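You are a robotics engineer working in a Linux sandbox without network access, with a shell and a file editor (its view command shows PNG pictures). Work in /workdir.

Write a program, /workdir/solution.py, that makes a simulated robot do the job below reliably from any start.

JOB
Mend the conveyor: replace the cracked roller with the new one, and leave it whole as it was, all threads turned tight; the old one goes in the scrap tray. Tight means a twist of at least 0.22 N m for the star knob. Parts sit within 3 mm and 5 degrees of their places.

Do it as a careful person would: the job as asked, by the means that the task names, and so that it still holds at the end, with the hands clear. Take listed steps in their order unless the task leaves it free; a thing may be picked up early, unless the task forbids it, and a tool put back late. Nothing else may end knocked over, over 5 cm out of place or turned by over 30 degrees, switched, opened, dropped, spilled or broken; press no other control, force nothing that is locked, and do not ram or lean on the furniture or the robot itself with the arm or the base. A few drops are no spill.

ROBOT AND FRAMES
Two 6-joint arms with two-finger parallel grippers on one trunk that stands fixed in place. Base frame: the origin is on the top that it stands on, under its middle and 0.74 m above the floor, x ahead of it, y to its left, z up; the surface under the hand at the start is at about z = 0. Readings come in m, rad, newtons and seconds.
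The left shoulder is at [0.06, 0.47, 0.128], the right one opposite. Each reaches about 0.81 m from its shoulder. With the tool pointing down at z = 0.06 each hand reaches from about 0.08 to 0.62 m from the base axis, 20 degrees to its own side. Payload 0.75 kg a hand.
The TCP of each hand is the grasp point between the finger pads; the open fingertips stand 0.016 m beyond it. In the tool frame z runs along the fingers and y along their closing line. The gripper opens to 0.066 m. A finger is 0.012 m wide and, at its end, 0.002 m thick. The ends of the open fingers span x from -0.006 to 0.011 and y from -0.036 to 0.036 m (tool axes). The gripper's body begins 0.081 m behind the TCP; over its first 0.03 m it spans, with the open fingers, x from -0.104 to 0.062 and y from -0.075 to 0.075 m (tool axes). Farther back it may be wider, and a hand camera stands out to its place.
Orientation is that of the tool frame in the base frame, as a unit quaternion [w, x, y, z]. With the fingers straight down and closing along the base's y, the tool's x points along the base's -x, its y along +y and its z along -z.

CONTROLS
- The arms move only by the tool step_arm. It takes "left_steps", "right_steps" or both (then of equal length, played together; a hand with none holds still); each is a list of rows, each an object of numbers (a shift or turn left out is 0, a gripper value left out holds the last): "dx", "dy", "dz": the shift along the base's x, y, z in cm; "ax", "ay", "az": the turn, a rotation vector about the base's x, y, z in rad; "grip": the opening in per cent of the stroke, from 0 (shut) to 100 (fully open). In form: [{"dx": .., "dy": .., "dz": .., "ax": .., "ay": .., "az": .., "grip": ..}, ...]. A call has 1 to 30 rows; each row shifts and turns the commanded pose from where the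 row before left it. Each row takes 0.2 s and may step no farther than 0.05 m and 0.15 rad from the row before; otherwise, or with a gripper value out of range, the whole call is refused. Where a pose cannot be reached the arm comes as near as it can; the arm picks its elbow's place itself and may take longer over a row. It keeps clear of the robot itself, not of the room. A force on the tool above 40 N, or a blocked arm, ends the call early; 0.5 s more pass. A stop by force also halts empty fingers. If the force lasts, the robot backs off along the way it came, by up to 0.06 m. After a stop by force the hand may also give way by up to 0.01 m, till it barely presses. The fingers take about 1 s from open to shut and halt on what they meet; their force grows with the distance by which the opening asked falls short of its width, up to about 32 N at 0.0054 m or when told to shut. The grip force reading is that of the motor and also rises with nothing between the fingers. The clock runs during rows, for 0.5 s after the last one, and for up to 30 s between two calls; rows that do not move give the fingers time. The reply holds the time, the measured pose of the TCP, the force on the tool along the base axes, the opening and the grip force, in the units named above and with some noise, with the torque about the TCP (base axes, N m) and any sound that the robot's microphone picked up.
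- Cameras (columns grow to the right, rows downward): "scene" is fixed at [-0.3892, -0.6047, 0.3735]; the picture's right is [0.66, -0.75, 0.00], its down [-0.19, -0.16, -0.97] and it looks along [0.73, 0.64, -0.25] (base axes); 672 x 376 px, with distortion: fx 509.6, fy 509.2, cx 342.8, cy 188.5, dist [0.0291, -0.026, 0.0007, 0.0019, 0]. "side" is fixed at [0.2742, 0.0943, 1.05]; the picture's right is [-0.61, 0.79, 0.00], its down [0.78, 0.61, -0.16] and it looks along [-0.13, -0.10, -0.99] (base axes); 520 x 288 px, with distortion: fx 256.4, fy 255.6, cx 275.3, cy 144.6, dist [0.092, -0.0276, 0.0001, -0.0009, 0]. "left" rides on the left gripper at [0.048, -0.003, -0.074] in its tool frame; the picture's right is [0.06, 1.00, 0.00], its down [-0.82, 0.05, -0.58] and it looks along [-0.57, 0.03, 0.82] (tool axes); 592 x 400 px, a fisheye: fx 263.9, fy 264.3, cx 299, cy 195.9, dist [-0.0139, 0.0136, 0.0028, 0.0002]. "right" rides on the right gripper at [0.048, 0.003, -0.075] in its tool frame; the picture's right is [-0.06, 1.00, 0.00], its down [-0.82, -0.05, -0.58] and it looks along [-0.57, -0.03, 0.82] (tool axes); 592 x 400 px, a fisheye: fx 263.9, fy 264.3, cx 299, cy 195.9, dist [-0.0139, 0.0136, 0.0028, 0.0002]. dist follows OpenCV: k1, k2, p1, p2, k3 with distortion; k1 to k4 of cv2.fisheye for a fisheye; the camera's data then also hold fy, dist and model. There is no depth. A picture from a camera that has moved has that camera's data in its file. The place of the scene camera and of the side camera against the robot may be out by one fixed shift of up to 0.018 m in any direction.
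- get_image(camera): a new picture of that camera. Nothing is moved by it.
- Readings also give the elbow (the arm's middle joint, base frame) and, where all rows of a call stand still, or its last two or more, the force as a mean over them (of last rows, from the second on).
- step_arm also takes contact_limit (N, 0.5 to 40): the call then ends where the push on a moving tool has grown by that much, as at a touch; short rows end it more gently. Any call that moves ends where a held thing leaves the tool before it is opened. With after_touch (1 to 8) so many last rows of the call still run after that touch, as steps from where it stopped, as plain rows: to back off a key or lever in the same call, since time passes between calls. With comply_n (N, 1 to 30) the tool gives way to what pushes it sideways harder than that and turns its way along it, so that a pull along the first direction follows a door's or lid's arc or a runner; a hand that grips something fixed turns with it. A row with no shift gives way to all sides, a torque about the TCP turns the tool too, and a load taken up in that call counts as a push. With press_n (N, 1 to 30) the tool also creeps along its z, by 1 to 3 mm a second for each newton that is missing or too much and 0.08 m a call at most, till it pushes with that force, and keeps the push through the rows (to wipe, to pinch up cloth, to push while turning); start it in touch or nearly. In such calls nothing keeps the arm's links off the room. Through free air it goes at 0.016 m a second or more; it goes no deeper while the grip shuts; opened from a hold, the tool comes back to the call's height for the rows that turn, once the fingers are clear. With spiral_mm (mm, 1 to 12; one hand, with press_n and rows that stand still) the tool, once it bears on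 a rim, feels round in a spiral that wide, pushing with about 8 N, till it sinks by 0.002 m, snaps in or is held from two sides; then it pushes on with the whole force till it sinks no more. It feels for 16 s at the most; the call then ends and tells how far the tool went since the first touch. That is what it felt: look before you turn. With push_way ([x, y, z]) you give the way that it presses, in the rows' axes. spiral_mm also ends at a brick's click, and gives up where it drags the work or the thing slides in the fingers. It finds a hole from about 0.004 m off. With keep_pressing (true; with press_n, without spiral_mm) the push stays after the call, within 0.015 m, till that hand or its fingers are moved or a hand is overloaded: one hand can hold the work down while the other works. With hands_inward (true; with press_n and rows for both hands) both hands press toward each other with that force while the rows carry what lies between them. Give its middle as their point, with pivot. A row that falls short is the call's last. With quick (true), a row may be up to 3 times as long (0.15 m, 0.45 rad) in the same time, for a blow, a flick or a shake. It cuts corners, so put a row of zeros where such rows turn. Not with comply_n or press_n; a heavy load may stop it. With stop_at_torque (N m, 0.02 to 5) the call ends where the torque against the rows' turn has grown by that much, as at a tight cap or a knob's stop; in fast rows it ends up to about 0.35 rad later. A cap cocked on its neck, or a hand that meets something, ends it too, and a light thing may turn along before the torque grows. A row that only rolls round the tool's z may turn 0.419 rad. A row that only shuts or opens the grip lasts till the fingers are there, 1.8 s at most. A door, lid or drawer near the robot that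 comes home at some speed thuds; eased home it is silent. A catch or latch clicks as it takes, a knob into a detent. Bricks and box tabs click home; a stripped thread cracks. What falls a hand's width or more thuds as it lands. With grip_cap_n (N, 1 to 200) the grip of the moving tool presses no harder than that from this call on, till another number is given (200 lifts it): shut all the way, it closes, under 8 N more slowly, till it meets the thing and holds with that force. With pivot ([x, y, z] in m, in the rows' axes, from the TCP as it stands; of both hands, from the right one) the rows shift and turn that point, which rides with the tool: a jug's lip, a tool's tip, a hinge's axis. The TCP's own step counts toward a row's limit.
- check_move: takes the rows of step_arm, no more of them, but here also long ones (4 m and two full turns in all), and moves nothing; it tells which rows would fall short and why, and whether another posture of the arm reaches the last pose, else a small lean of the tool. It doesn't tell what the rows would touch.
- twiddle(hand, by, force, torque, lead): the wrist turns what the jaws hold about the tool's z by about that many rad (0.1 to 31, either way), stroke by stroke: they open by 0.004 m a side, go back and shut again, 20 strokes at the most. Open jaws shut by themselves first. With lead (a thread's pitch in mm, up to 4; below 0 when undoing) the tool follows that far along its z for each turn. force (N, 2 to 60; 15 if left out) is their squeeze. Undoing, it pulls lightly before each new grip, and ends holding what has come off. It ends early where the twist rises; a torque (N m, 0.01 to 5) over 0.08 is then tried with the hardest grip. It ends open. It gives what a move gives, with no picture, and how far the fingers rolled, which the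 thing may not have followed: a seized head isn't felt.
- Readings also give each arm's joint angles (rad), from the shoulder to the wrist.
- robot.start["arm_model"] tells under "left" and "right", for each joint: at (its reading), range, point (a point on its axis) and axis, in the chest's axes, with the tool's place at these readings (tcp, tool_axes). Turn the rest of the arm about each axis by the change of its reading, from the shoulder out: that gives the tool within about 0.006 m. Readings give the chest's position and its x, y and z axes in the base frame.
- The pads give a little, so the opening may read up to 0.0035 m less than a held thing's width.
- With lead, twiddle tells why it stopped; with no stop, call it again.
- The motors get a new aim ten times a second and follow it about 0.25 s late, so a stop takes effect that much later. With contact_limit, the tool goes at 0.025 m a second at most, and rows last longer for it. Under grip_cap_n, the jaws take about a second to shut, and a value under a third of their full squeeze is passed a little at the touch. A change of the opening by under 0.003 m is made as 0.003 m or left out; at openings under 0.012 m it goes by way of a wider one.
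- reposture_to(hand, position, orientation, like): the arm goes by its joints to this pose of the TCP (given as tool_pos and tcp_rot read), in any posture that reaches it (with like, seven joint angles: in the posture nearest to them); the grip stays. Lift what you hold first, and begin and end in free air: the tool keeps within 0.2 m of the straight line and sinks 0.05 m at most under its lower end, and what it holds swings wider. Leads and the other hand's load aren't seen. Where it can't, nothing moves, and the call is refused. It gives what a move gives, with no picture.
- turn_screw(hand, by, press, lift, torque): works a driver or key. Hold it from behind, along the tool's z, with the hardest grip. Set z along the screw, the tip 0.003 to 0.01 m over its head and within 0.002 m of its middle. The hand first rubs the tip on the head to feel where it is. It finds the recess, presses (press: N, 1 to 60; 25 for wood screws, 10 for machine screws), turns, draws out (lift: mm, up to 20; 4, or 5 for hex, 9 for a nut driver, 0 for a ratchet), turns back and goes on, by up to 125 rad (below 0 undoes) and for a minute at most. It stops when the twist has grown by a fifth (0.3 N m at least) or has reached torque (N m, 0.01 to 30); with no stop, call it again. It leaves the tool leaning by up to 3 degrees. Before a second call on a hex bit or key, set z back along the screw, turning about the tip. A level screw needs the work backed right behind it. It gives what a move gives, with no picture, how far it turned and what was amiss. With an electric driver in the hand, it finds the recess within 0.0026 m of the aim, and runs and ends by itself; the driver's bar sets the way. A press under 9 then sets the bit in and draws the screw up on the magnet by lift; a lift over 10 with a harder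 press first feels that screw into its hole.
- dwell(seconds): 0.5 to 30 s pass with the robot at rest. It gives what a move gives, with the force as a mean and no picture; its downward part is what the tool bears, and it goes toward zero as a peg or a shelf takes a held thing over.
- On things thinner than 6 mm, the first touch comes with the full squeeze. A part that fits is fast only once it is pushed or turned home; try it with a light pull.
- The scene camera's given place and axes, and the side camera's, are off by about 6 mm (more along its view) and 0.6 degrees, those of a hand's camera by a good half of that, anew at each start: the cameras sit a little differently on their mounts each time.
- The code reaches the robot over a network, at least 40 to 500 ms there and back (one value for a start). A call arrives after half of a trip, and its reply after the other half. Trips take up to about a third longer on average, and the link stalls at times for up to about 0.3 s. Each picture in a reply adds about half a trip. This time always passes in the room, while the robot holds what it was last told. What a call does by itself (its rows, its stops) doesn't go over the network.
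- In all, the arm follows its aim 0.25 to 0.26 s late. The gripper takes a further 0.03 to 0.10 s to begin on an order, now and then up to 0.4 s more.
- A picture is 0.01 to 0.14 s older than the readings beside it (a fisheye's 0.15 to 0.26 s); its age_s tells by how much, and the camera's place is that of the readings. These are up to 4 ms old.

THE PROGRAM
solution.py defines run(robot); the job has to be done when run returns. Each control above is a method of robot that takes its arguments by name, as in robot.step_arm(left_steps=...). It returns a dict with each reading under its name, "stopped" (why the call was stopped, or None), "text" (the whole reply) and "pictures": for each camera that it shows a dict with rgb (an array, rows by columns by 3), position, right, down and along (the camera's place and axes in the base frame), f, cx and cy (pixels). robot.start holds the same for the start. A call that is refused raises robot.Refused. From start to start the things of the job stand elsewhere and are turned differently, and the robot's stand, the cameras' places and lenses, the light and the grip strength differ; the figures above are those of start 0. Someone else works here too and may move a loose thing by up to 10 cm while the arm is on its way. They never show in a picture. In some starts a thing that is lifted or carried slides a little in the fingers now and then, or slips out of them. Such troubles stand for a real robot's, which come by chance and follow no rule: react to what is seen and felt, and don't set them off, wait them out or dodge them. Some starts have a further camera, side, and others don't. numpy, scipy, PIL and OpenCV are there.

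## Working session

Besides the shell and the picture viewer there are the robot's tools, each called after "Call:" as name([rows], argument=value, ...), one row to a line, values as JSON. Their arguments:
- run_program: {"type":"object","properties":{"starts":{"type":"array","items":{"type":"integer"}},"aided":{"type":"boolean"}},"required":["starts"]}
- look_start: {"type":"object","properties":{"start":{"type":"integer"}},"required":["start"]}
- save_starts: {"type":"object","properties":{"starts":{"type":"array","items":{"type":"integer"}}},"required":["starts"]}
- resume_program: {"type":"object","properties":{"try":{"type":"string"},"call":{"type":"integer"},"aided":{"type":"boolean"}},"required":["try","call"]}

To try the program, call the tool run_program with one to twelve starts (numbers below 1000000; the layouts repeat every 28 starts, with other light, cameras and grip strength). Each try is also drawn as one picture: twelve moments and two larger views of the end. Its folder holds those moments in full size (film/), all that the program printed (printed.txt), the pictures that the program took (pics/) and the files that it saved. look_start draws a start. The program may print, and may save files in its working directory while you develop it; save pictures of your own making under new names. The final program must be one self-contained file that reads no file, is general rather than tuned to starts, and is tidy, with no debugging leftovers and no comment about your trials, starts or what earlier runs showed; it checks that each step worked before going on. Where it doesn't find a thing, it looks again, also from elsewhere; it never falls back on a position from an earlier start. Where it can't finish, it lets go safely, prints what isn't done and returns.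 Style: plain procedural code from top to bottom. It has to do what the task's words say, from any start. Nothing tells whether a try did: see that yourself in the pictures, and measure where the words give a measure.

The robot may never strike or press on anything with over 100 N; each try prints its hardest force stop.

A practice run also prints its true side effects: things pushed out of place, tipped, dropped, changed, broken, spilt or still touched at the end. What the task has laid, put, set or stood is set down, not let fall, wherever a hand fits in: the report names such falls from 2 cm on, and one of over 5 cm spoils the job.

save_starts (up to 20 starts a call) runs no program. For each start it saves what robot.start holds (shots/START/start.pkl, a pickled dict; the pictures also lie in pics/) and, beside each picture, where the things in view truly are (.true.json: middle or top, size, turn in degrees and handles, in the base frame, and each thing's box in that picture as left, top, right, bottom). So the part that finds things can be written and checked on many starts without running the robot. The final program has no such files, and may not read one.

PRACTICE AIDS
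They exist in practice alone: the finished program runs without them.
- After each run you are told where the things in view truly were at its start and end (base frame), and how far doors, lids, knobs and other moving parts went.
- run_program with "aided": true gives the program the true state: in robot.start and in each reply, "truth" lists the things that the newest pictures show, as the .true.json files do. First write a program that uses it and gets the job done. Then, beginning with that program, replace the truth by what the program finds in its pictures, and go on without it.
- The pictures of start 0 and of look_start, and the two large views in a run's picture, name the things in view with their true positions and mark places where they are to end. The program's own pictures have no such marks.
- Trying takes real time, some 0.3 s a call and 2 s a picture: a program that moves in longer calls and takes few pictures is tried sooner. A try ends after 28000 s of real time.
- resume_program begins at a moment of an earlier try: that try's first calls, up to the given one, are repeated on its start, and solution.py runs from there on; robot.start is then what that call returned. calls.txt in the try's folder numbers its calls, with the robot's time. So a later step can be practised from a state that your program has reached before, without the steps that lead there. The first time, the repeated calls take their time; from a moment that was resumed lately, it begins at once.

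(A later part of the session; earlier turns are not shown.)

Call:
run_program(starts=[0,1,2,4,5,6,9,12], aided=true)

```text
start 0: the program ran to its end; ended at 1261 s after 709 calls; force stops 0; side effects: none; picture: runs/038_start0/film.png
truly, at the start (base frame, m): yellow roller middle [0.23, 0.07, 0.046], turned -90.0 degrees; yellow roller middle [0.23, 0.01, 0.046], turned -90.0 degrees; new roller middle [0.205, -0.339, 0.016], turned -60.0 degrees; yellow roller middle [0.23, -0.11, 0.046], turned -90.0 degrees; side guide middle [0.3, -0.02, 0.063], turned -90.0 degrees; side guide middle [0.16, -0.02, 0.063], turned 90.0 degrees; star knob middle [0.302, -0.021, 0.075], turned -90.0 degrees; star knob middle [0.158, -0.021, 0.075], turned -90.0 degrees; cracked roller middle [0.23, -0.05, 0.046], turned -90.0 degrees; scrap top [0.36, 0.293, 0.004], turned -60.0 degrees; scrap tray middle [0.36, 0.293, 0.018], turned -60.0 degrees; leaflet middle [0.523, -0.06, 0.133], turned -90.0 degrees
truly, at the end (base frame, m): yellow roller middle [0.23, 0.07, 0.046], turned -90.0 degrees; yellow roller middle [0.23, 0.01, 0.046], turned -90.0 degrees; new roller middle [0.205, -0.339, 0.016], turned -60.0 degrees; yellow roller middle [0.23, -0.11, 0.046], turned -90.0 degrees; side guide middle [0.3, -0.02, 0.063], turned -90.0 degrees; side guide middle [0.16, -0.02, 0.063], turned 90.0 degrees; star knob middle [0.307, -0.355, 0.021], turned -71.0 degrees; star knob middle [-0.049, -0.201, 0.012], turned 12.0 degrees; cracked roller middle [0.23, -0.05, 0.046], turned -90.0 degrees; scrap top [0.36, 0.293, 0.004], turned -60.0 degrees; scrap tray middle [0.36, 0.293, 0.018], turned -60.0 degrees; leaflet middle [0.523, -0.06,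 0.133], turned -90.0 degrees
real 1949 cpu 331 pics 89

start 1: the program ran to its end; ended at 696 s after 393 calls; force stops 0; side effects: none; picture: runs/038_start1/film.png
truly, at the start (base frame, m): yellow roller middle [0.28, -0.03, 0.046], turned -90.0 degrees; yellow roller middle [0.28, -0.09, 0.046], turned -90.0 degrees; new roller middle [0.416, -0.327, 0.016], turned -156.0 degrees; yellow roller middle [0.28, -0.21, 0.046], turned -90.0 degrees; side guide middle [0.35, -0.12, 0.063], turned -90.0 degrees; side guide middle [0.21, -0.12, 0.063], turned 90.0 degrees; star knob middle [0.352, -0.121, 0.075], turned -90.0 degrees; star knob middle [0.208, -0.121, 0.075], turned -90.0 degrees; cracked roller middle [0.28, -0.15, 0.046], turned -90.0 degrees; scrap top [0.237, 0.168, 0.004], turned -59.0 degrees; scrap tray middle [0.237, 0.168, 0.018], turned -59.0 degrees; leaflet middle [0.601, -0.091, 0.133], turned -90.0 degrees
truly, at the end (base frame, m): yellow roller middle [0.28, -0.03, 0.046], turned -90.0 degrees; yellow roller middle [0.28, -0.09, 0.046], turned -90.0 degrees; new roller middle [0.424, -0.324, 0.016], turned -158.0 degrees; yellow roller middle [0.28, -0.21, 0.046], turned -90.0 degrees; side guide middle [0.35, -0.12, 0.063], turned -90.0 degrees; side guide middle [0.21, -0.12, 0.063], turned 90.0 degrees; star knob middle [0.359, -0.407, 0.021], turned -70.0 degrees; star knob middle [-0.001, -0.194, 0.021], turned -71.0 degrees; cracked roller middle [0.28, -0.15, 0.046], turned -90.0 degrees; scrap top [0.237, 0.168, 0.004], turned -59.0 degrees; scrap tray middle [0.237, 0.168, 0.018], turned -59.0 degrees; leaflet middle [0.601, -0.091, 0.133], turned -90.0 degrees
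real 1126 cpu 149 pics 45

start 2: the program ran to its end; ended at 945 s after 533 calls; force stops 1, the hardest at 42 N; side effects: none; picture: runs/038_start2/film.png
truly, at the start (base frame, m): yellow roller middle [0.23, -0.03, 0.046], turned -90.0 degrees; yellow roller middle [0.23, -0.09, 0.046], turned -90.0 degrees; new roller middle [0.373, -0.086, 0.016], turned -171.0 degrees; yellow roller middle [0.23, -0.21, 0.046], turned -90.0 degrees; side guide middle [0.3, -0.12, 0.063], turned -90.0 degrees; side guide middle [0.16, -0.12, 0.063], turned 90.0 degrees; star knob middle [0.302, -0.121, 0.075], turned -90.0 degrees; star knob middle [0.158, -0.121, 0.075], turned -90.0 degrees; cracked roller middle [0.23, -0.15, 0.046], turned -90.0 degrees; scrap top [0.228, 0.159, 0.004], turned -67.0 degrees; leaflet middle [0.535, -0.214, 0.133], turned -96.0 degrees; scrap tray middle [0.228, 0.159, 0.018], turned -67.0 degrees
truly, at the end (base frame, m): yellow roller middle [0.23, -0.03, 0.046], turned -90.0 degrees; yellow roller middle [0.23, -0.09, 0.046], turned -90.0 degrees; new roller middle [0.373, -0.086, 0.016], turned -171.0 degrees; yellow roller middle [0.23, -0.21, 0.046], turned -90.0 degrees; side guide middle [0.3, -0.12, 0.063], turned -90.0 degrees; side guide middle [0.16, -0.12, 0.063], turned 90.0 degrees; star knob middle [0.303, -0.409, 0.021], turned -144.0 degrees; star knob middle [-0.052, -0.204, 0.021], turned -72.0 degrees; cracked roller middle [0.23, -0.15, 0.046], turned -90.0 degrees; scrap top [0.228, 0.159, 0.004], turned -67.0 degrees; leaflet middle [0.535, -0.214, 0.133], turned -96.0 degrees; scrap tray middle [0.228, 0.159, 0.018], turned -67.0 degrees
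real 1462 cpu 227 pics 64

start 4: the program ran to its end; ended at 939 s after 450 calls; force stops 0; side effects: none; picture: runs/038_start4/film.png
truly, at the start (base frame, m): yellow roller middle [0.18, 0.07, 0.046], turned -90.0 degrees; yellow roller middle [0.18, 0.01, 0.046], turned -90.0 degrees; new roller middle [0.055, -0.194, 0.016], turned 137.0 degrees; yellow roller middle [0.18, -0.11, 0.046], turned -90.0 degrees; side guide middle [0.25, -0.02, 0.063], turned -90.0 degrees; side guide middle [0.11, -0.02, 0.063], turned 90.0 degrees; star knob middle [0.252, -0.021, 0.075], turned -90.0 degrees; star knob middle [0.108, -0.021, 0.075], turned -90.0 degrees; cracked roller middle [0.18, -0.05, 0.046], turned -90.0 degrees; scrap top [0.246, 0.254, 0.004], turned -97.0 degrees; leaflet middle [0.467, -0.084, 0.133], turned -93.0 degrees; scrap tray middle [0.246, 0.254, 0.018], turned -97.0 degrees
truly, at the end (base frame, m): yellow roller middle [0.18, 0.07, 0.046], turned -90.0 degrees; yellow roller middle [0.18, 0.01, 0.046], turned -90.0 degrees; new roller middle [0.055, -0.194, 0.016], turned 137.0 degrees; yellow roller middle [0.18, -0.11, 0.046], turned -90.0 degrees; side guide middle [0.25, -0.02, 0.063], turned -90.0 degrees; side guide middle [0.11, -0.02, 0.063], turned 90.0 degrees; star knob middle [0.326, -0.508, 0.021], turned -70.0 degrees; star knob middle [0.005, -0.152, 0.012], turned -78.0 degrees; cracked roller middle [0.18, -0.05, 0.046], turned -90.0 degrees; scrap top [0.246, 0.254, 0.004], turned -97.0 degrees; scrap tray middle [0.246, 0.254, 0.018], turned -97.0 degrees; leaflet middle [0.467, -0.084, 0.133], turned -93.0 degrees
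real 1476 cpu 228 pics 52

start 5: the program ran to its end; ended at 766 s after 442 calls; force stops 0; side effects: none; picture: runs/038_start5/film.png
truly, at the start (base frame, m): yellow roller middle [0.18, -0.03, 0.046], turned -90.0 degrees; yellow roller middle [0.18, -0.09, 0.046], turned -90.0 degrees; new roller middle [0.201, -0.29, 0.016], turned -90.0 degrees; yellow roller middle [0.18, -0.21, 0.046], turned -90.0 degrees; side guide middle [0.25, -0.12, 0.063], turned -90.0 degrees; side guide middle [0.11, -0.12, 0.063], turned 90.0 degrees; star knob middle [0.252, -0.121, 0.075], turned -90.0 degrees; star knob middle [0.108, -0.121, 0.075], turned -90.0 degrees; cracked roller middle [0.18, -0.15, 0.046], turned -90.0 degrees; scrap top [0.242, 0.165, 0.004], turned -100.0 degrees; leaflet middle [0.43, -0.23, 0.133], turned -91.0 degrees; scrap tray middle [0.242, 0.165, 0.018], turned -100.0 degrees
truly, at the end (base frame, m): yellow roller middle [0.18, -0.03, 0.046], turned -90.0 degrees; yellow roller middle [0.18, -0.09, 0.046], turned -90.0 degrees; new roller middle [0.201, -0.29, 0.016], turned -90.0 degrees; yellow roller middle [0.18, -0.21, 0.046], turned -90.0 degrees; side guide middle [0.25, -0.12, 0.063], turned -90.0 degrees; side guide middle [0.11, -0.12, 0.063], turned 90.0 degrees; star knob middle [0.312, -0.583, 0.021], turned 145.0 degrees; star knob middle [-0.107, -0.192, 0.021], turned -72.0 degrees; cracked roller middle [0.18, -0.15, 0.046], turned -90.0 degrees; scrap top [0.242, 0.165, 0.004], turned -100.0 degrees; leaflet middle [0.43, -0.23, 0.133], turned -91.0 degrees; scrap tray middle [0.242, 0.165, 0.018], turned -100.0 degrees
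real 1233 cpu 153 pics 50

start 6: the program crashed; ended at 1855 s after 542 calls; force stops 0; side effects: none; picture: runs/038_start6/film.png
truly, at the start (base frame, m): yellow roller middle [0.18, 0.12, 0.046], turned -90.0 degrees; yellow roller middle [0.18, 0.06, 0.046], turned -90.0 degrees; new roller middle [0.242, -0.268, 0.016], turned 58.0 degrees; yellow roller middle [0.18, -0.06, 0.046], turned -90.0 degrees; side guide middle [0.25, 0.03, 0.063], turned -90.0 degrees; side guide middle [0.11, 0.03, 0.063], turned 90.0 degrees; star knob middle [0.252, 0.029, 0.075], turned -90.0 degrees; star knob middle [0.108, 0.029, 0.075], turned -90.0 degrees; cracked roller middle [0.18, 0.0, 0.046], turned -90.0 degrees; scrap top [0.235, 0.351, 0.004], turned -121.0 degrees; leaflet middle [0.43, -0.06, 0.133], turned -93.0 degrees; scrap tray middle [0.235, 0.351, 0.018], turned -121.0 degrees
truly, at the end (base frame, m): yellow roller middle [0.18, 0.12, 0.045], turned 90.0 degrees; yellow roller middle [0.18, 0.06, 0.045], turned -90.0 degrees; new roller middle [0.242, -0.268, 0.016], turned 58.0 degrees; yellow roller middle [0.18, -0.06, 0.046], turned -90.0 degrees; side guide middle [0.25, 0.03, 0.063], turned -90.0 degrees; side guide middle [0.11, 0.03, 0.063], turned 90.0 degrees; star knob middle [0.161, 0.09, 0.044], turned -112.0 degrees; star knob middle [0.143, 0.222, 0.021], turned 146.0 degrees; cracked roller middle [0.18, 0.0, 0.046], turned -90.0 degrees; scrap top [0.235, 0.351, 0.004], turned -121.0 degrees; leaflet middle [0.43, -0.06, 0.133], turned -93.0 degrees
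real 2999 cpu 939 pics 111
Traceback (most recent call last):
  File "solution.py", line 1762, in run
    try: _run(r)
         ~~~~^^^
  File "solution.py", line 1715, in run
    try: persist(cycle(k),t)
         ~~~~~~~^^^^^^^^^^^^
  File "solution.py", line 1703, in persist
    return step(thing)
  File "solution.py", line 1697, in step
    grasp(arm,t);lay_aside(arm,t);note('RECOVERED',t.name)
    ~~~~~^^^^^^^
  File "solution.py", line 1293, in grasp
    reach_over(arm, thing)
    ~~~~~~~~~~^^^^^^^^^^^^
  File "solution.py", line 1256, in reach_over
    if not look_at(arm, thing):
           ~~~~~~~^^^^^^^^^^^^
  File "solution.py", line 1084, in look_at
    search(arm, thing)
    ~~~~~~^^^^^^^^^^^^
  File "solution.py", line 1067, in search
    pic = picture(arm)
  File "solution.py", line 632, in picture
    keep(arm, pic)  # DEV
    ~~~~^^^^^^^^^^
  File "solution.py", line 1732, in keep
    assert len(_kept)<110,'too many pictures'
           ^^^^^^^^^^^^^^
AssertionError: too many pictures

start 9: the program ran to its end; ended at 989 s after 575 calls; force stops 0; side effects: none; picture: runs/038_start9/film.png
truly, at the start (base frame, m): yellow roller middle [0.33, 0.02, 0.046], turned -90.0 degrees; yellow roller middle [0.33, -0.04, 0.046], turned -90.0 degrees; new roller middle [0.351, -0.376, 0.016], turned -135.0 degrees; yellow roller middle [0.33, -0.16, 0.046], turned -90.0 degrees; side guide middle [0.4, -0.07, 0.063], turned -90.0 degrees; side guide middle [0.26, -0.07, 0.063], turned 90.0 degrees; star knob middle [0.402, -0.071, 0.075], turned -90.0 degrees; star knob middle [0.258, -0.071, 0.075], turned -90.0 degrees; cracked roller middle [0.33, -0.1, 0.046], turned -90.0 degrees; scrap top [0.28, 0.232, 0.004], turned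 -86.0 degrees; scrap tray middle [0.28, 0.232, 0.018], turned -86.0 degrees; leaflet middle [0.607, -0.16, 0.133], turned -84.0 degrees
truly, at the end (base frame, m): yellow roller middle [0.33, 0.02, 0.046], turned -90.0 degrees; yellow roller middle [0.33, -0.04, 0.046], turned -90.0 degrees; new roller middle [0.351, -0.376, 0.016], turned -135.0 degrees; yellow roller middle [0.33, -0.16, 0.046], turned -90.0 degrees; side guide middle [0.4, -0.07, 0.063], turned -90.0 degrees; side guide middle [0.26, -0.07, 0.063], turned 90.0 degrees; star knob middle [0.355, -0.133, 0.045], turned -50.0 degrees; star knob middle [0.253, -0.26, 0.014], turned 42.0 degrees; cracked roller middle [0.33, -0.1, 0.045], turned -90.0 degrees; scrap top [0.28, 0.232, 0.004], turned -86.0 degrees; scrap tray middle [0.28, 0.232, 0.018], turned -86.0 degrees; leaflet middle [0.607, -0.16, 0.133], turned -84.0 degrees
real 1576 cpu 245 pics 70

start 12: the program ran to its end; ended at 820 s after 454 calls; force stops 0; side effects: none; picture: runs/038_start12/film.png
truly, at the start (base frame, m): yellow roller middle [0.33, -0.03, 0.046], turned -90.0 degrees; yellow roller middle [0.33, -0.09, 0.046], turned -90.0 degrees; new roller middle [0.483, -0.194, 0.016], turned -3.0 degrees; yellow roller middle [0.33, -0.21, 0.046], turned -90.0 degrees; side guide middle [0.4, -0.12, 0.063], turned -90.0 degrees; side guide middle [0.26, -0.12, 0.063], turned 90.0 degrees; star knob middle [0.402, -0.121, 0.075], turned -90.0 degrees; star knob middle [0.258, -0.121, 0.075], turned -90.0 degrees; cracked roller middle [0.33, -0.15, 0.046], turned -90.0 degrees; scrap top [0.303, 0.165, 0.004], turned -80.0 degrees; scrap tray middle [0.303, 0.165, 0.018], turned -80.0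 degrees; leaflet middle [0.632, -0.198, 0.133], turned -91.0 degrees
truly, at the end (base frame, m): yellow roller middle [0.33, -0.03, 0.046], turned -90.0 degrees; yellow roller middle [0.33, -0.09, 0.046], turned -90.0 degrees; new roller middle [0.523, -0.196, 0.016], turned 179.0 degrees; yellow roller middle [0.33, -0.21, 0.046], turned -90.0 degrees; side guide middle [0.4, -0.12, 0.063], turned -90.0 degrees; side guide middle [0.26, -0.12, 0.063], turned 90.0 degrees; star knob middle [0.407, -0.403, 0.021], turned 146.0 degrees; star knob middle [0.047, -0.182, 0.021], turned 145.0 degrees; cracked roller middle [0.33, -0.15, 0.046], turned -90.0 degrees; scrap top [0.303, 0.165, 0.004], turned -80.0 degrees; scrap tray middle [0.303, 0.165, 0.018], turned -80.0 degrees; leaflet middle [0.632, -0.198, 0.133], turned -91.0 degrees
real 1312 cpu 197 pics 58
```

```bash
cd /workdir; for r in runs/038_*; do echo == $r; grep -E "INJECT|FOUND|RECOVERED|TROUBLE" $r/o.txt | grep -v "injected\|righted" | sed 's/ loose//; s/ knob / /' | cut -c1-130 | head -24; done
```

```text
== runs/038_start0
66 135.8 INJECT drop near leg 1 of 3 [-205.0, -109.4, 108.6]
73 148.4 FOUND near fallen knob [-164.4, -42.9, 0.0] [([0.302, -0.021, 0.075], 0), ([0.067, -0.067, 0.014], 82)]
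107 214.0 FOUND near fallen knob [-289.3, -182.6, 0.0] [([0.302, -0.021, 0.075], 0), ([-0.061, -0.205, 0.014], 82)]
141 280.2 FOUND near knob [-285.3, -185.6, 0.0] [([0.302, -0.021, 0.075], 0), ([-0.055, -0.205, 0.021], 0)]
164 311.4 RECOVERED near knob
209 399.2 INJECT drop far leg 1 of 3 [73.9, -211.2, 107.3]
215 410.2 FOUND far upturned knob [115.8, -140.7, 0.0] [([0.348, -0.16, 0.021], 180), ([-0.048, -0.198, 0.021], 0)]
250 468.8 FOUND far fallen knob [72.5, -325.9, 0.0] [([0.309, -0.35, 0.012], 82), ([-0.048, -0.198, 0.021], 0)]
282 519.8 FOUND far knob [65.2, -324.6, 0.0] [([0.304, -0.352, 0.021], 0), ([-0.048, -0.198, 0.021], 0)]
306 554.4 RECOVERED far knob
324 579.7 INJECT drop near leg 2 of 3 [-72.4, -0.9, 99.2]
345 664.4 FOUND near fallen knob [-161.8, 22.9, 0.0] [([0.313, -0.356, 0.021], 0), ([0.067, -0.001, 0.012], 82)]
374 739.5 FOUND near fallen knob [-278.4, -175.9, 0.0] [([0.313, -0.356, 0.021], 0), ([-0.049, -0.199, 0.012], 82)]
404 787.0 FOUND near fallen knob [-278.7, -176.7, 0.0] [([0.313, -0.356, 0.021], 0), ([-0.048, -0.201, 0.012], 82)]
434 835.6 FOUND near fallen knob [-278.3, -176.5, 0.0] [([0.313, -0.356, 0.021], 0), ([-0.048, -0.2, 0.012], 82)]
464 884.7 FOUND near fallen knob [-278.7, -176.9, 0.0] [([0.313, -0.356, 0.021], 0), ([-0.049, -0.201, 0.012], 82)]
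494 932.4 FOUND near fallen knob [-279.5, -176.3, 0.0] [([0.313, -0.356, 0.021], 0), ([-0.05, -0.2, 0.012], 82)]
524 978.3 FOUND near fallen knob [-278.7, -177.5, 0.0] [([0.313, -0.356, 0.021], 0), ([-0.049, -0.201, 0.012], 82)]
570 1049.5 INJECT drop far leg 1 of 3 [76.4, -166.5, 95.3]
576 1057.4 FOUND far fallen knob [143.9, -206.6, 0.0] [([0.371, -0.228, 0.015], 82), ([-0.049, -0.201, 0.012], 82)]
609 1108.1 FOUND far fallen knob [74.1, -333.0, 0.0] [([0.31, -0.361, 0.015], 82), ([-0.049, -0.201, 0.012], 82)]
653 1178.2 FOUND far fallen knob [74.1, -334.8, 0.0] [([0.311, -0.362, 0.015], 82), ([-0.049, -0.201, 0.012], 82)]
682 1224.8 FOUND far knob [68.5, -339.9, 0.0] [([0.303, -0.365, 0.021], 0), ([-0.049, -0.201, 0.012], 82)]
707 1258.6 RECOVERED far knob
== runs/038_start1
67 134.3 INJECT drop near leg 2 of 3 [-283.5, -72.4, 60.9]
74 146.6 FOUND near fallen knob [-231.5, -112.0, 0.0] [([0.352, -0.121, 0.075], 0), ([0.045, -0.234, 0.015], 82)]
104 199.1 FOUND near knob [-289.8, -72.3, 0.0] [([0.352, -0.121, 0.075], 0), ([-0.011, -0.193, 0.021], 0)]
129 239.6 RECOVERED near knob
177 336.9 INJECT drop far leg 1 of 3 [79.0, -239.2, 106.5]
183 344.4 FOUND far fallen knob [88.3, -258.4, 0.0] [([0.37, -0.376, 0.014], 82), ([-0.004, -0.193, 0.021], 0)]
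210 398.8 FOUND far knob [73.0, -284.2, 0.0] [([0.352, -0.405, 0.021], 0), ([-0.004, -0.193, 0.021], 0)]
233 432.2 RECOVERED far knob
251 453.5 INJECT drop near leg 1 of 3 [-186.9, -39.5, 71.8]
260 476.5 FOUND near fallen knob [-257.8, -92.0, 0.0] [([0.355, -0.407, 0.021], 0), ([0.028, -0.211, 0.014], 82)]
289 529.8 FOUND near knob [-289.1, -79.3, 0.0] [([0.355, -0.407, 0.021], 0), ([-0.007, -0.2, 0.021], 0)]
313 565.8 RECOVERED near knob
330 587.8 INJECT drop far leg 1 of 3 [71.1, -71.7, 98.9]
336 595.3 FOUND far fallen knob [35.6, -164.3, 0.0] [([0.317, -0.283, 0.015], 82), ([-0.001, -0.194, 0.021], 0)]
366 657.3 FOUND far knob [74.5, -283.2, 0.0] [([0.355, -0.404, 0.021], 0), ([-0.001, -0.194, 0.021], 0)]
391 693.6 RECOVERED far knob
== runs/038_start12
59 130.7 INJECT drop near leg 1 of 3 [-258.3, -52.9, 105.9]
80 200.5 FOUND near fallen knob [-181.6, 68.7, 0.0] [([0.402, -0.121, 0.075], 0), ([0.152, -0.049, 0.012], 82)]
107 251.2 FOUND near knob [-280.8, -75.3, 0.0] [([0.402, -0.121, 0.075], 0), ([0.055, -0.2, 0.021], 0)]
129 288.5 RECOVERED near knob
175 383.2 INJECT drop far leg 1 of 3 [76.2, -221.6, 105.3]
181 390.3 FOUND far fallen knob [97.9, -265.2, 0.0] [([0.426, -0.381, 0.014], 82), ([0.053, -0.186, 0.021], 0)]
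212 440.6 FOUND far fallen knob [79.3, -286.4, 0.0] [([0.409, -0.401, 0.014], 82), ([0.053, -0.186, 0.021], 0)]
247 494.2 FOUND far knob [81.6, -266.1, 0.0] [([0.412, -0.385, 0.021], 0), ([0.053, -0.186, 0.021], 0)]
269 524.6 RECOVERED far knob
285 545.9 INJECT drop near leg 1 of 3 [-115.5, -12.3, 86.7]
291 553.7 FOUND near fallen knob [-165.7, -0.1, 0.0] [([0.406, -0.403, 0.021], 0), ([0.17, -0.118, 0.014], 82)]
317 595.9 FOUND near knob [-286.0, -76.7, 0.0] [([0.406, -0.403, 0.021], 0), ([0.045, -0.195, 0.021], 0)]
340 632.6 RECOVERED near knob
359 669.5 INJECT drop far leg 1 of 3 [72.3, -25.7, 101.8]
365 677.4 FOUND far fallen knob [128.3, -45.2, 0.0] [([0.46, -0.17, 0.012], 82), ([0.047, -0.182, 0.021], 0)]
402 737.8 FOUND far fallen knob [76.8, -290.9, 0.0] [([0.404, -0.417, 0.012], 82), ([0.047, -0.182, 0.021], 0)]
429 783.4 FOUND far knob [61.4, -283.7, 0.0] [([0.391, -0.401, 0.021], 0), ([0.047, -0.182, 0.021], 0)]
452 816.8 RECOVERED far knob
== runs/038_start2
61 131.9 INJECT drop near leg 2 of 3 [-283.7, -79.7, 60.0]
68 144.5 FOUND near upturned knob [-278.7, -8.5, 0.0] [([0.302, -0.121, 0.075], 0), ([-0.046, -0.127, 0.021], 180)]
103 196.5 FOUND near fallen knob [-280.1, -77.8, 0.0] [([0.302, -0.121, 0.075], 0), ([-0.046, -0.197, 0.012], 82)]
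136 248.2 FOUND near knob [-281.6, -79.7, 0.0] [([0.302, -0.121, 0.075], 0), ([-0.052, -0.199, 0.021], 0)]
159 282.4 RECOVERED near knob
203 377.9 INJECT drop far leg 2 of 3 [78.1, -285.6, 60.8]
209 387.1 FOUND far fallen knob [85.6, -315.7, 0.0] [([0.319, -0.43, 0.012], 82), ([-0.05, -0.201, 0.021], 0)]
243 444.4 FOUND far knob [78.1, -288.0, 0.0] [([0.308, -0.405, 0.021], 0), ([-0.05, -0.201, 0.021], 0)]
266 478.9 RECOVERED far knob
283 503.9 INJECT drop near leg 1 of 3 [-71.9, -0.4, 98.8]
295 556.9 FOUND near fallen knob [-184.1, 53.6, 0.0] [([0.304, -0.407, 0.021], 0), ([0.046, -0.072, 0.014], 82)]
310 587.8 TROUBLE the fingers do not get round the near knob
318 602.5 FOUND near fallen knob [-183.7, 52.6, 0.0] [([0.304, -0.407, 0.021], 0), ([0.046, -0.072, 0.014], 82)]
352 660.1 FOUND near fallen knob [-278.9, -82.5, 0.0] [([0.304, -0.407, 0.021], 0), ([-0.052, -0.206, 0.014], 82)]
382 707.2 FOUND near knob [-277.5, -80.3, 0.0] [([0.304, -0.407, 0.021], 0), ([-0.045, -0.202, 0.021], 0)]
405 744.9 RECOVERED near knob
422 766.1 INJECT drop far leg 1 of 3 [74.1, -122.5, 95.7]
428 773.4 FOUND far fallen knob [39.6, -161.3, 0.0] [([0.273, -0.284, 0.014], 82), ([-0.052, -0.204, 0.021], 0)]
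439 796.9 TROUBLE the right hand has met something
446 804.8 FOUND far fallen knob [39.6, -161.3, 0.0] [([0.273, -0.284, 0.014], 82), ([-0.052, -0.204, 0.021], 0)]
476 852.2 FOUND far fallen knob [77.4, -287.5, 0.0] [([0.309, -0.41, 0.014], 82), ([-0.052, -0.204, 0.021], 0)]
508 905.5 FOUND far knob [77.1, -287.4, 0.0] [([0.307, -0.408, 0.021], 0), ([-0.052, -0.204, 0.021], 0)]
531 941.8 RECOVERED far knob
== runs/038_start4
57 138.4 INJECT drop near leg 1 of 3 [-169.1, -133.1, 105.0]
64 151.8 FOUND near fallen knob [-125.8, -103.2, 0.0] [([0.252, -0.021, 0.075], 0), ([0.051, -0.127, 0.012], 82)]
118 288.5 FOUND near fallen knob [-167.1, -133.0, 0.0] [([0.252, -0.021, 0.075], 0), ([0.013, -0.156, 0.012], 82)]
148 340.2 FOUND near fallen knob [-173.9, -132.3, 0.0] [([0.252, -0.021, 0.075], 0), ([0.007, -0.155, 0.012], 82)]
177 393.6 FOUND near fallen knob [-175.1, -129.5, 0.0] [([0.252, -0.021, 0.075], 0), ([0.006, -0.153, 0.012], 82)]
211 465.5 FOUND near fallen knob [-171.1, -134.2, 0.0] [([0.252, -0.021, 0.075], 0), ([0.005, -0.155, 0.012], 82)]
244 522.0 FOUND near fallen knob [-173.1, -131.0, 0.0] [([0.252, -0.021, 0.075], 0), ([0.004, -0.152, 0.012], 82)]
272 571.9 FOUND near fallen knob [-171.9, -132.9, 0.0] [([0.252, -0.021, 0.075], 0), ([0.005, -0.154, 0.012], 82)]
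342 716.4 INJECT drop far leg 0 of 3 [70.9, -1.8, 99.1]
349 729.6 FOUND far knob seated [71.0, -0.0, 62.5] [([0.253, -0.02, 0.081], 0), ([0.005, -0.152, 0.012], 82)]
384 789.2 INJECT drop far leg 1 of 3 [94.3, -154.0, 114.1]
397 839.7 FOUND far fallen knob [143.4, -250.8, 0.0] [([0.327, -0.273, 0.015], 82), ([0.005, -0.152, 0.012], 82)]
425 898.3 FOUND far knob [130.3, -477.3, 0.0] [([0.317, -0.51, 0.021], 0), ([0.005, -0.152, 0.012], 82)]
448 934.9 RECOVERED far knob
== runs/038_start5
63 135.0 INJECT drop near leg 2 of 3 [-287.5, -69.6, 58.8]
73 165.0 FOUND near upturned knob [-344.1, -115.0, 0.0] [([0.252, -0.121, 0.075], 0), ([-0.164, -0.236, 0.021], 180)]
109 217.9 FOUND near fallen knob [-284.3, -84.1, 0.0] [([0.252, -0.121, 0.075], 0), ([-0.1, -0.205, 0.012], 82)]
143 279.8 FOUND near knob [-283.7, -90.0, 0.0] [([0.252, -0.121, 0.075], 0), ([-0.103, -0.211, 0.021], 0)]
167 316.5 RECOVERED near knob
214 411.2 INJECT drop far leg 1 of 3 [106.7, -310.7, 112.9]
220 417.2 FOUND far fallen knob [93.6, -317.7, 0.0] [([0.271, -0.453, 0.014], 82), ([-0.098, -0.191, 0.021], 0)]
252 478.6 FOUND far knob [111.6, -454.3, 0.0] [([0.3, -0.596, 0.021], 0), ([-0.098, -0.191, 0.021], 0)]
276 512.3 RECOVERED far knob
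296 539.6 INJECT drop near leg 1 of 3 [-152.9, -26.9, 79.6]
302 546.9 FOUND near knob [-167.9, -37.8, 0.0] [([0.313, -0.603, 0.021], 0), ([0.014, -0.159, 0.021], 0)]
326 587.8 RECOVERED near knob
344 612.4 INJECT drop far leg 1 of 3 [119.3, -348.9, 63.1]
350 619.0 FOUND far fallen knob [163.9, -401.3, 0.0] [([0.338, -0.549, 0.012], 82), ([-0.107, -0.192, 0.021], 0)]
381 666.2 FOUND far fallen knob [128.0, -449.2, 0.0] [([0.295, -0.598, 0.012], 82), ([-0.107, -0.192, 0.021], 0)]
414 724.9 FOUND far knob [109.7, -474.0, 0.0] [([0.289, -0.594, 0.021], 0), ([-0.107, -0.192, 0.021], 0)]
440 760.9 RECOVERED far knob
== runs/038_start6
69 158.3 INJECT drop near leg 2 of 3 [-36.1, 192.3, 76.7]
82 207.7 FOUND near upturned knob [-31.7, 119.7, 0.0] [([0.252, 0.029, 0.075], 0), ([0.149, 0.15, 0.026], 180)]
118 278.5 FOUND near fallen knob [-35.3, 196.1, 0.0] [([0.252, 0.029, 0.075], 0), ([0.14, 0.227, 0.015], 82)]
149 337.6 FOUND near knob [-29.8, 186.8, 0.0] [([0.252, 0.029, 0.075], 0), ([0.15, 0.216, 0.021], 0)]
172 380.4 RECOVERED near knob
221 487.0 INJECT drop far leg 1 of 3 [-70.2, 74.0, 108.0]
260 674.8 FOUND far fallen knob [-37.4, 55.6, 0.0] [([0.161, 0.09, 0.044], 23), ([0.143, 0.222, 0.021], 0)]
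== runs/038_start9
65 133.6 INJECT drop near leg 2 of 3 [-140.5, 89.7, 64.7]
75 163.2 FOUND near fallen knob [-230.2, 64.7, 0.0] [([0.402, -0.071, 0.075], 0), ([0.107, -0.005, 0.014], 82)]
109 211.6 FOUND near fallen knob [-138.4, 90.9, 0.0] [([0.402, -0.071, 0.075], 0), ([0.192, 0.018, 0.014], 82)]
139 258.5 FOUND near fallen knob [-144.2, 91.4, 0.0] [([0.402, -0.071, 0.075], 0), ([0.187, 0.019, 0.014], 82)]
169 303.1 FOUND near fallen knob [-137.1, 95.5, 0.0] [([0.402, -0.071, 0.075], 0), ([0.192, 0.021, 0.014], 82)]
199 350.3 FOUND near fallen knob [-141.2, 94.5, 0.0] [([0.402, -0.071, 0.075], 0), ([0.188, 0.021, 0.014], 82)]
234 400.1 FOUND near fallen knob [-135.4, 96.4, 0.0] [([0.402, -0.071, 0.075], 0), ([0.193, 0.022, 0.014], 82)]
265 448.3 FOUND near fallen knob [-140.3, 93.1, 0.0] [([0.402, -0.071, 0.075], 0), ([0.189, 0.019, 0.014], 82)]
346 593.3 INJECT drop far leg 1 of 3 [-2.4, -92.3, 106.2]
366 670.8 FOUND far fallen knob [-134.2, 97.4, 0.0] [([0.355, -0.133, 0.045], 7), ([0.192, 0.023, 0.014], 82)]
398 743.6 FOUND far fallen knob [-78.1, -180.5, 0.0] [([0.355, -0.133, 0.045], 7), ([0.255, -0.252, 0.014], 82)]
428 785.5 FOUND far fallen knob [-79.9, -189.8, 0.0] [([0.355, -0.133, 0.045], 7), ([0.254, -0.261, 0.014], 82)]
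459 828.6 FOUND far fallen knob [-81.8, -188.2, 0.0] [([0.355, -0.133, 0.045], 7), ([0.252, -0.26, 0.014], 82)]
489 870.8 FOUND far fallen knob [-80.1, -189.1, 0.0] [([0.355, -0.133, 0.045], 7), ([0.253, -0.261, 0.014], 82)]
518 910.2 FOUND far fallen knob [-80.7, -188.9, 0.0] [([0.355, -0.133, 0.045], 7), ([0.253, -0.26, 0.014], 82)]
547 950.0 FOUND far fallen knob [-81.3, -188.1, 0.0] [([0.355, -0.133, 0.045], 7), ([0.252, -0.26, 0.014], 82)]
```

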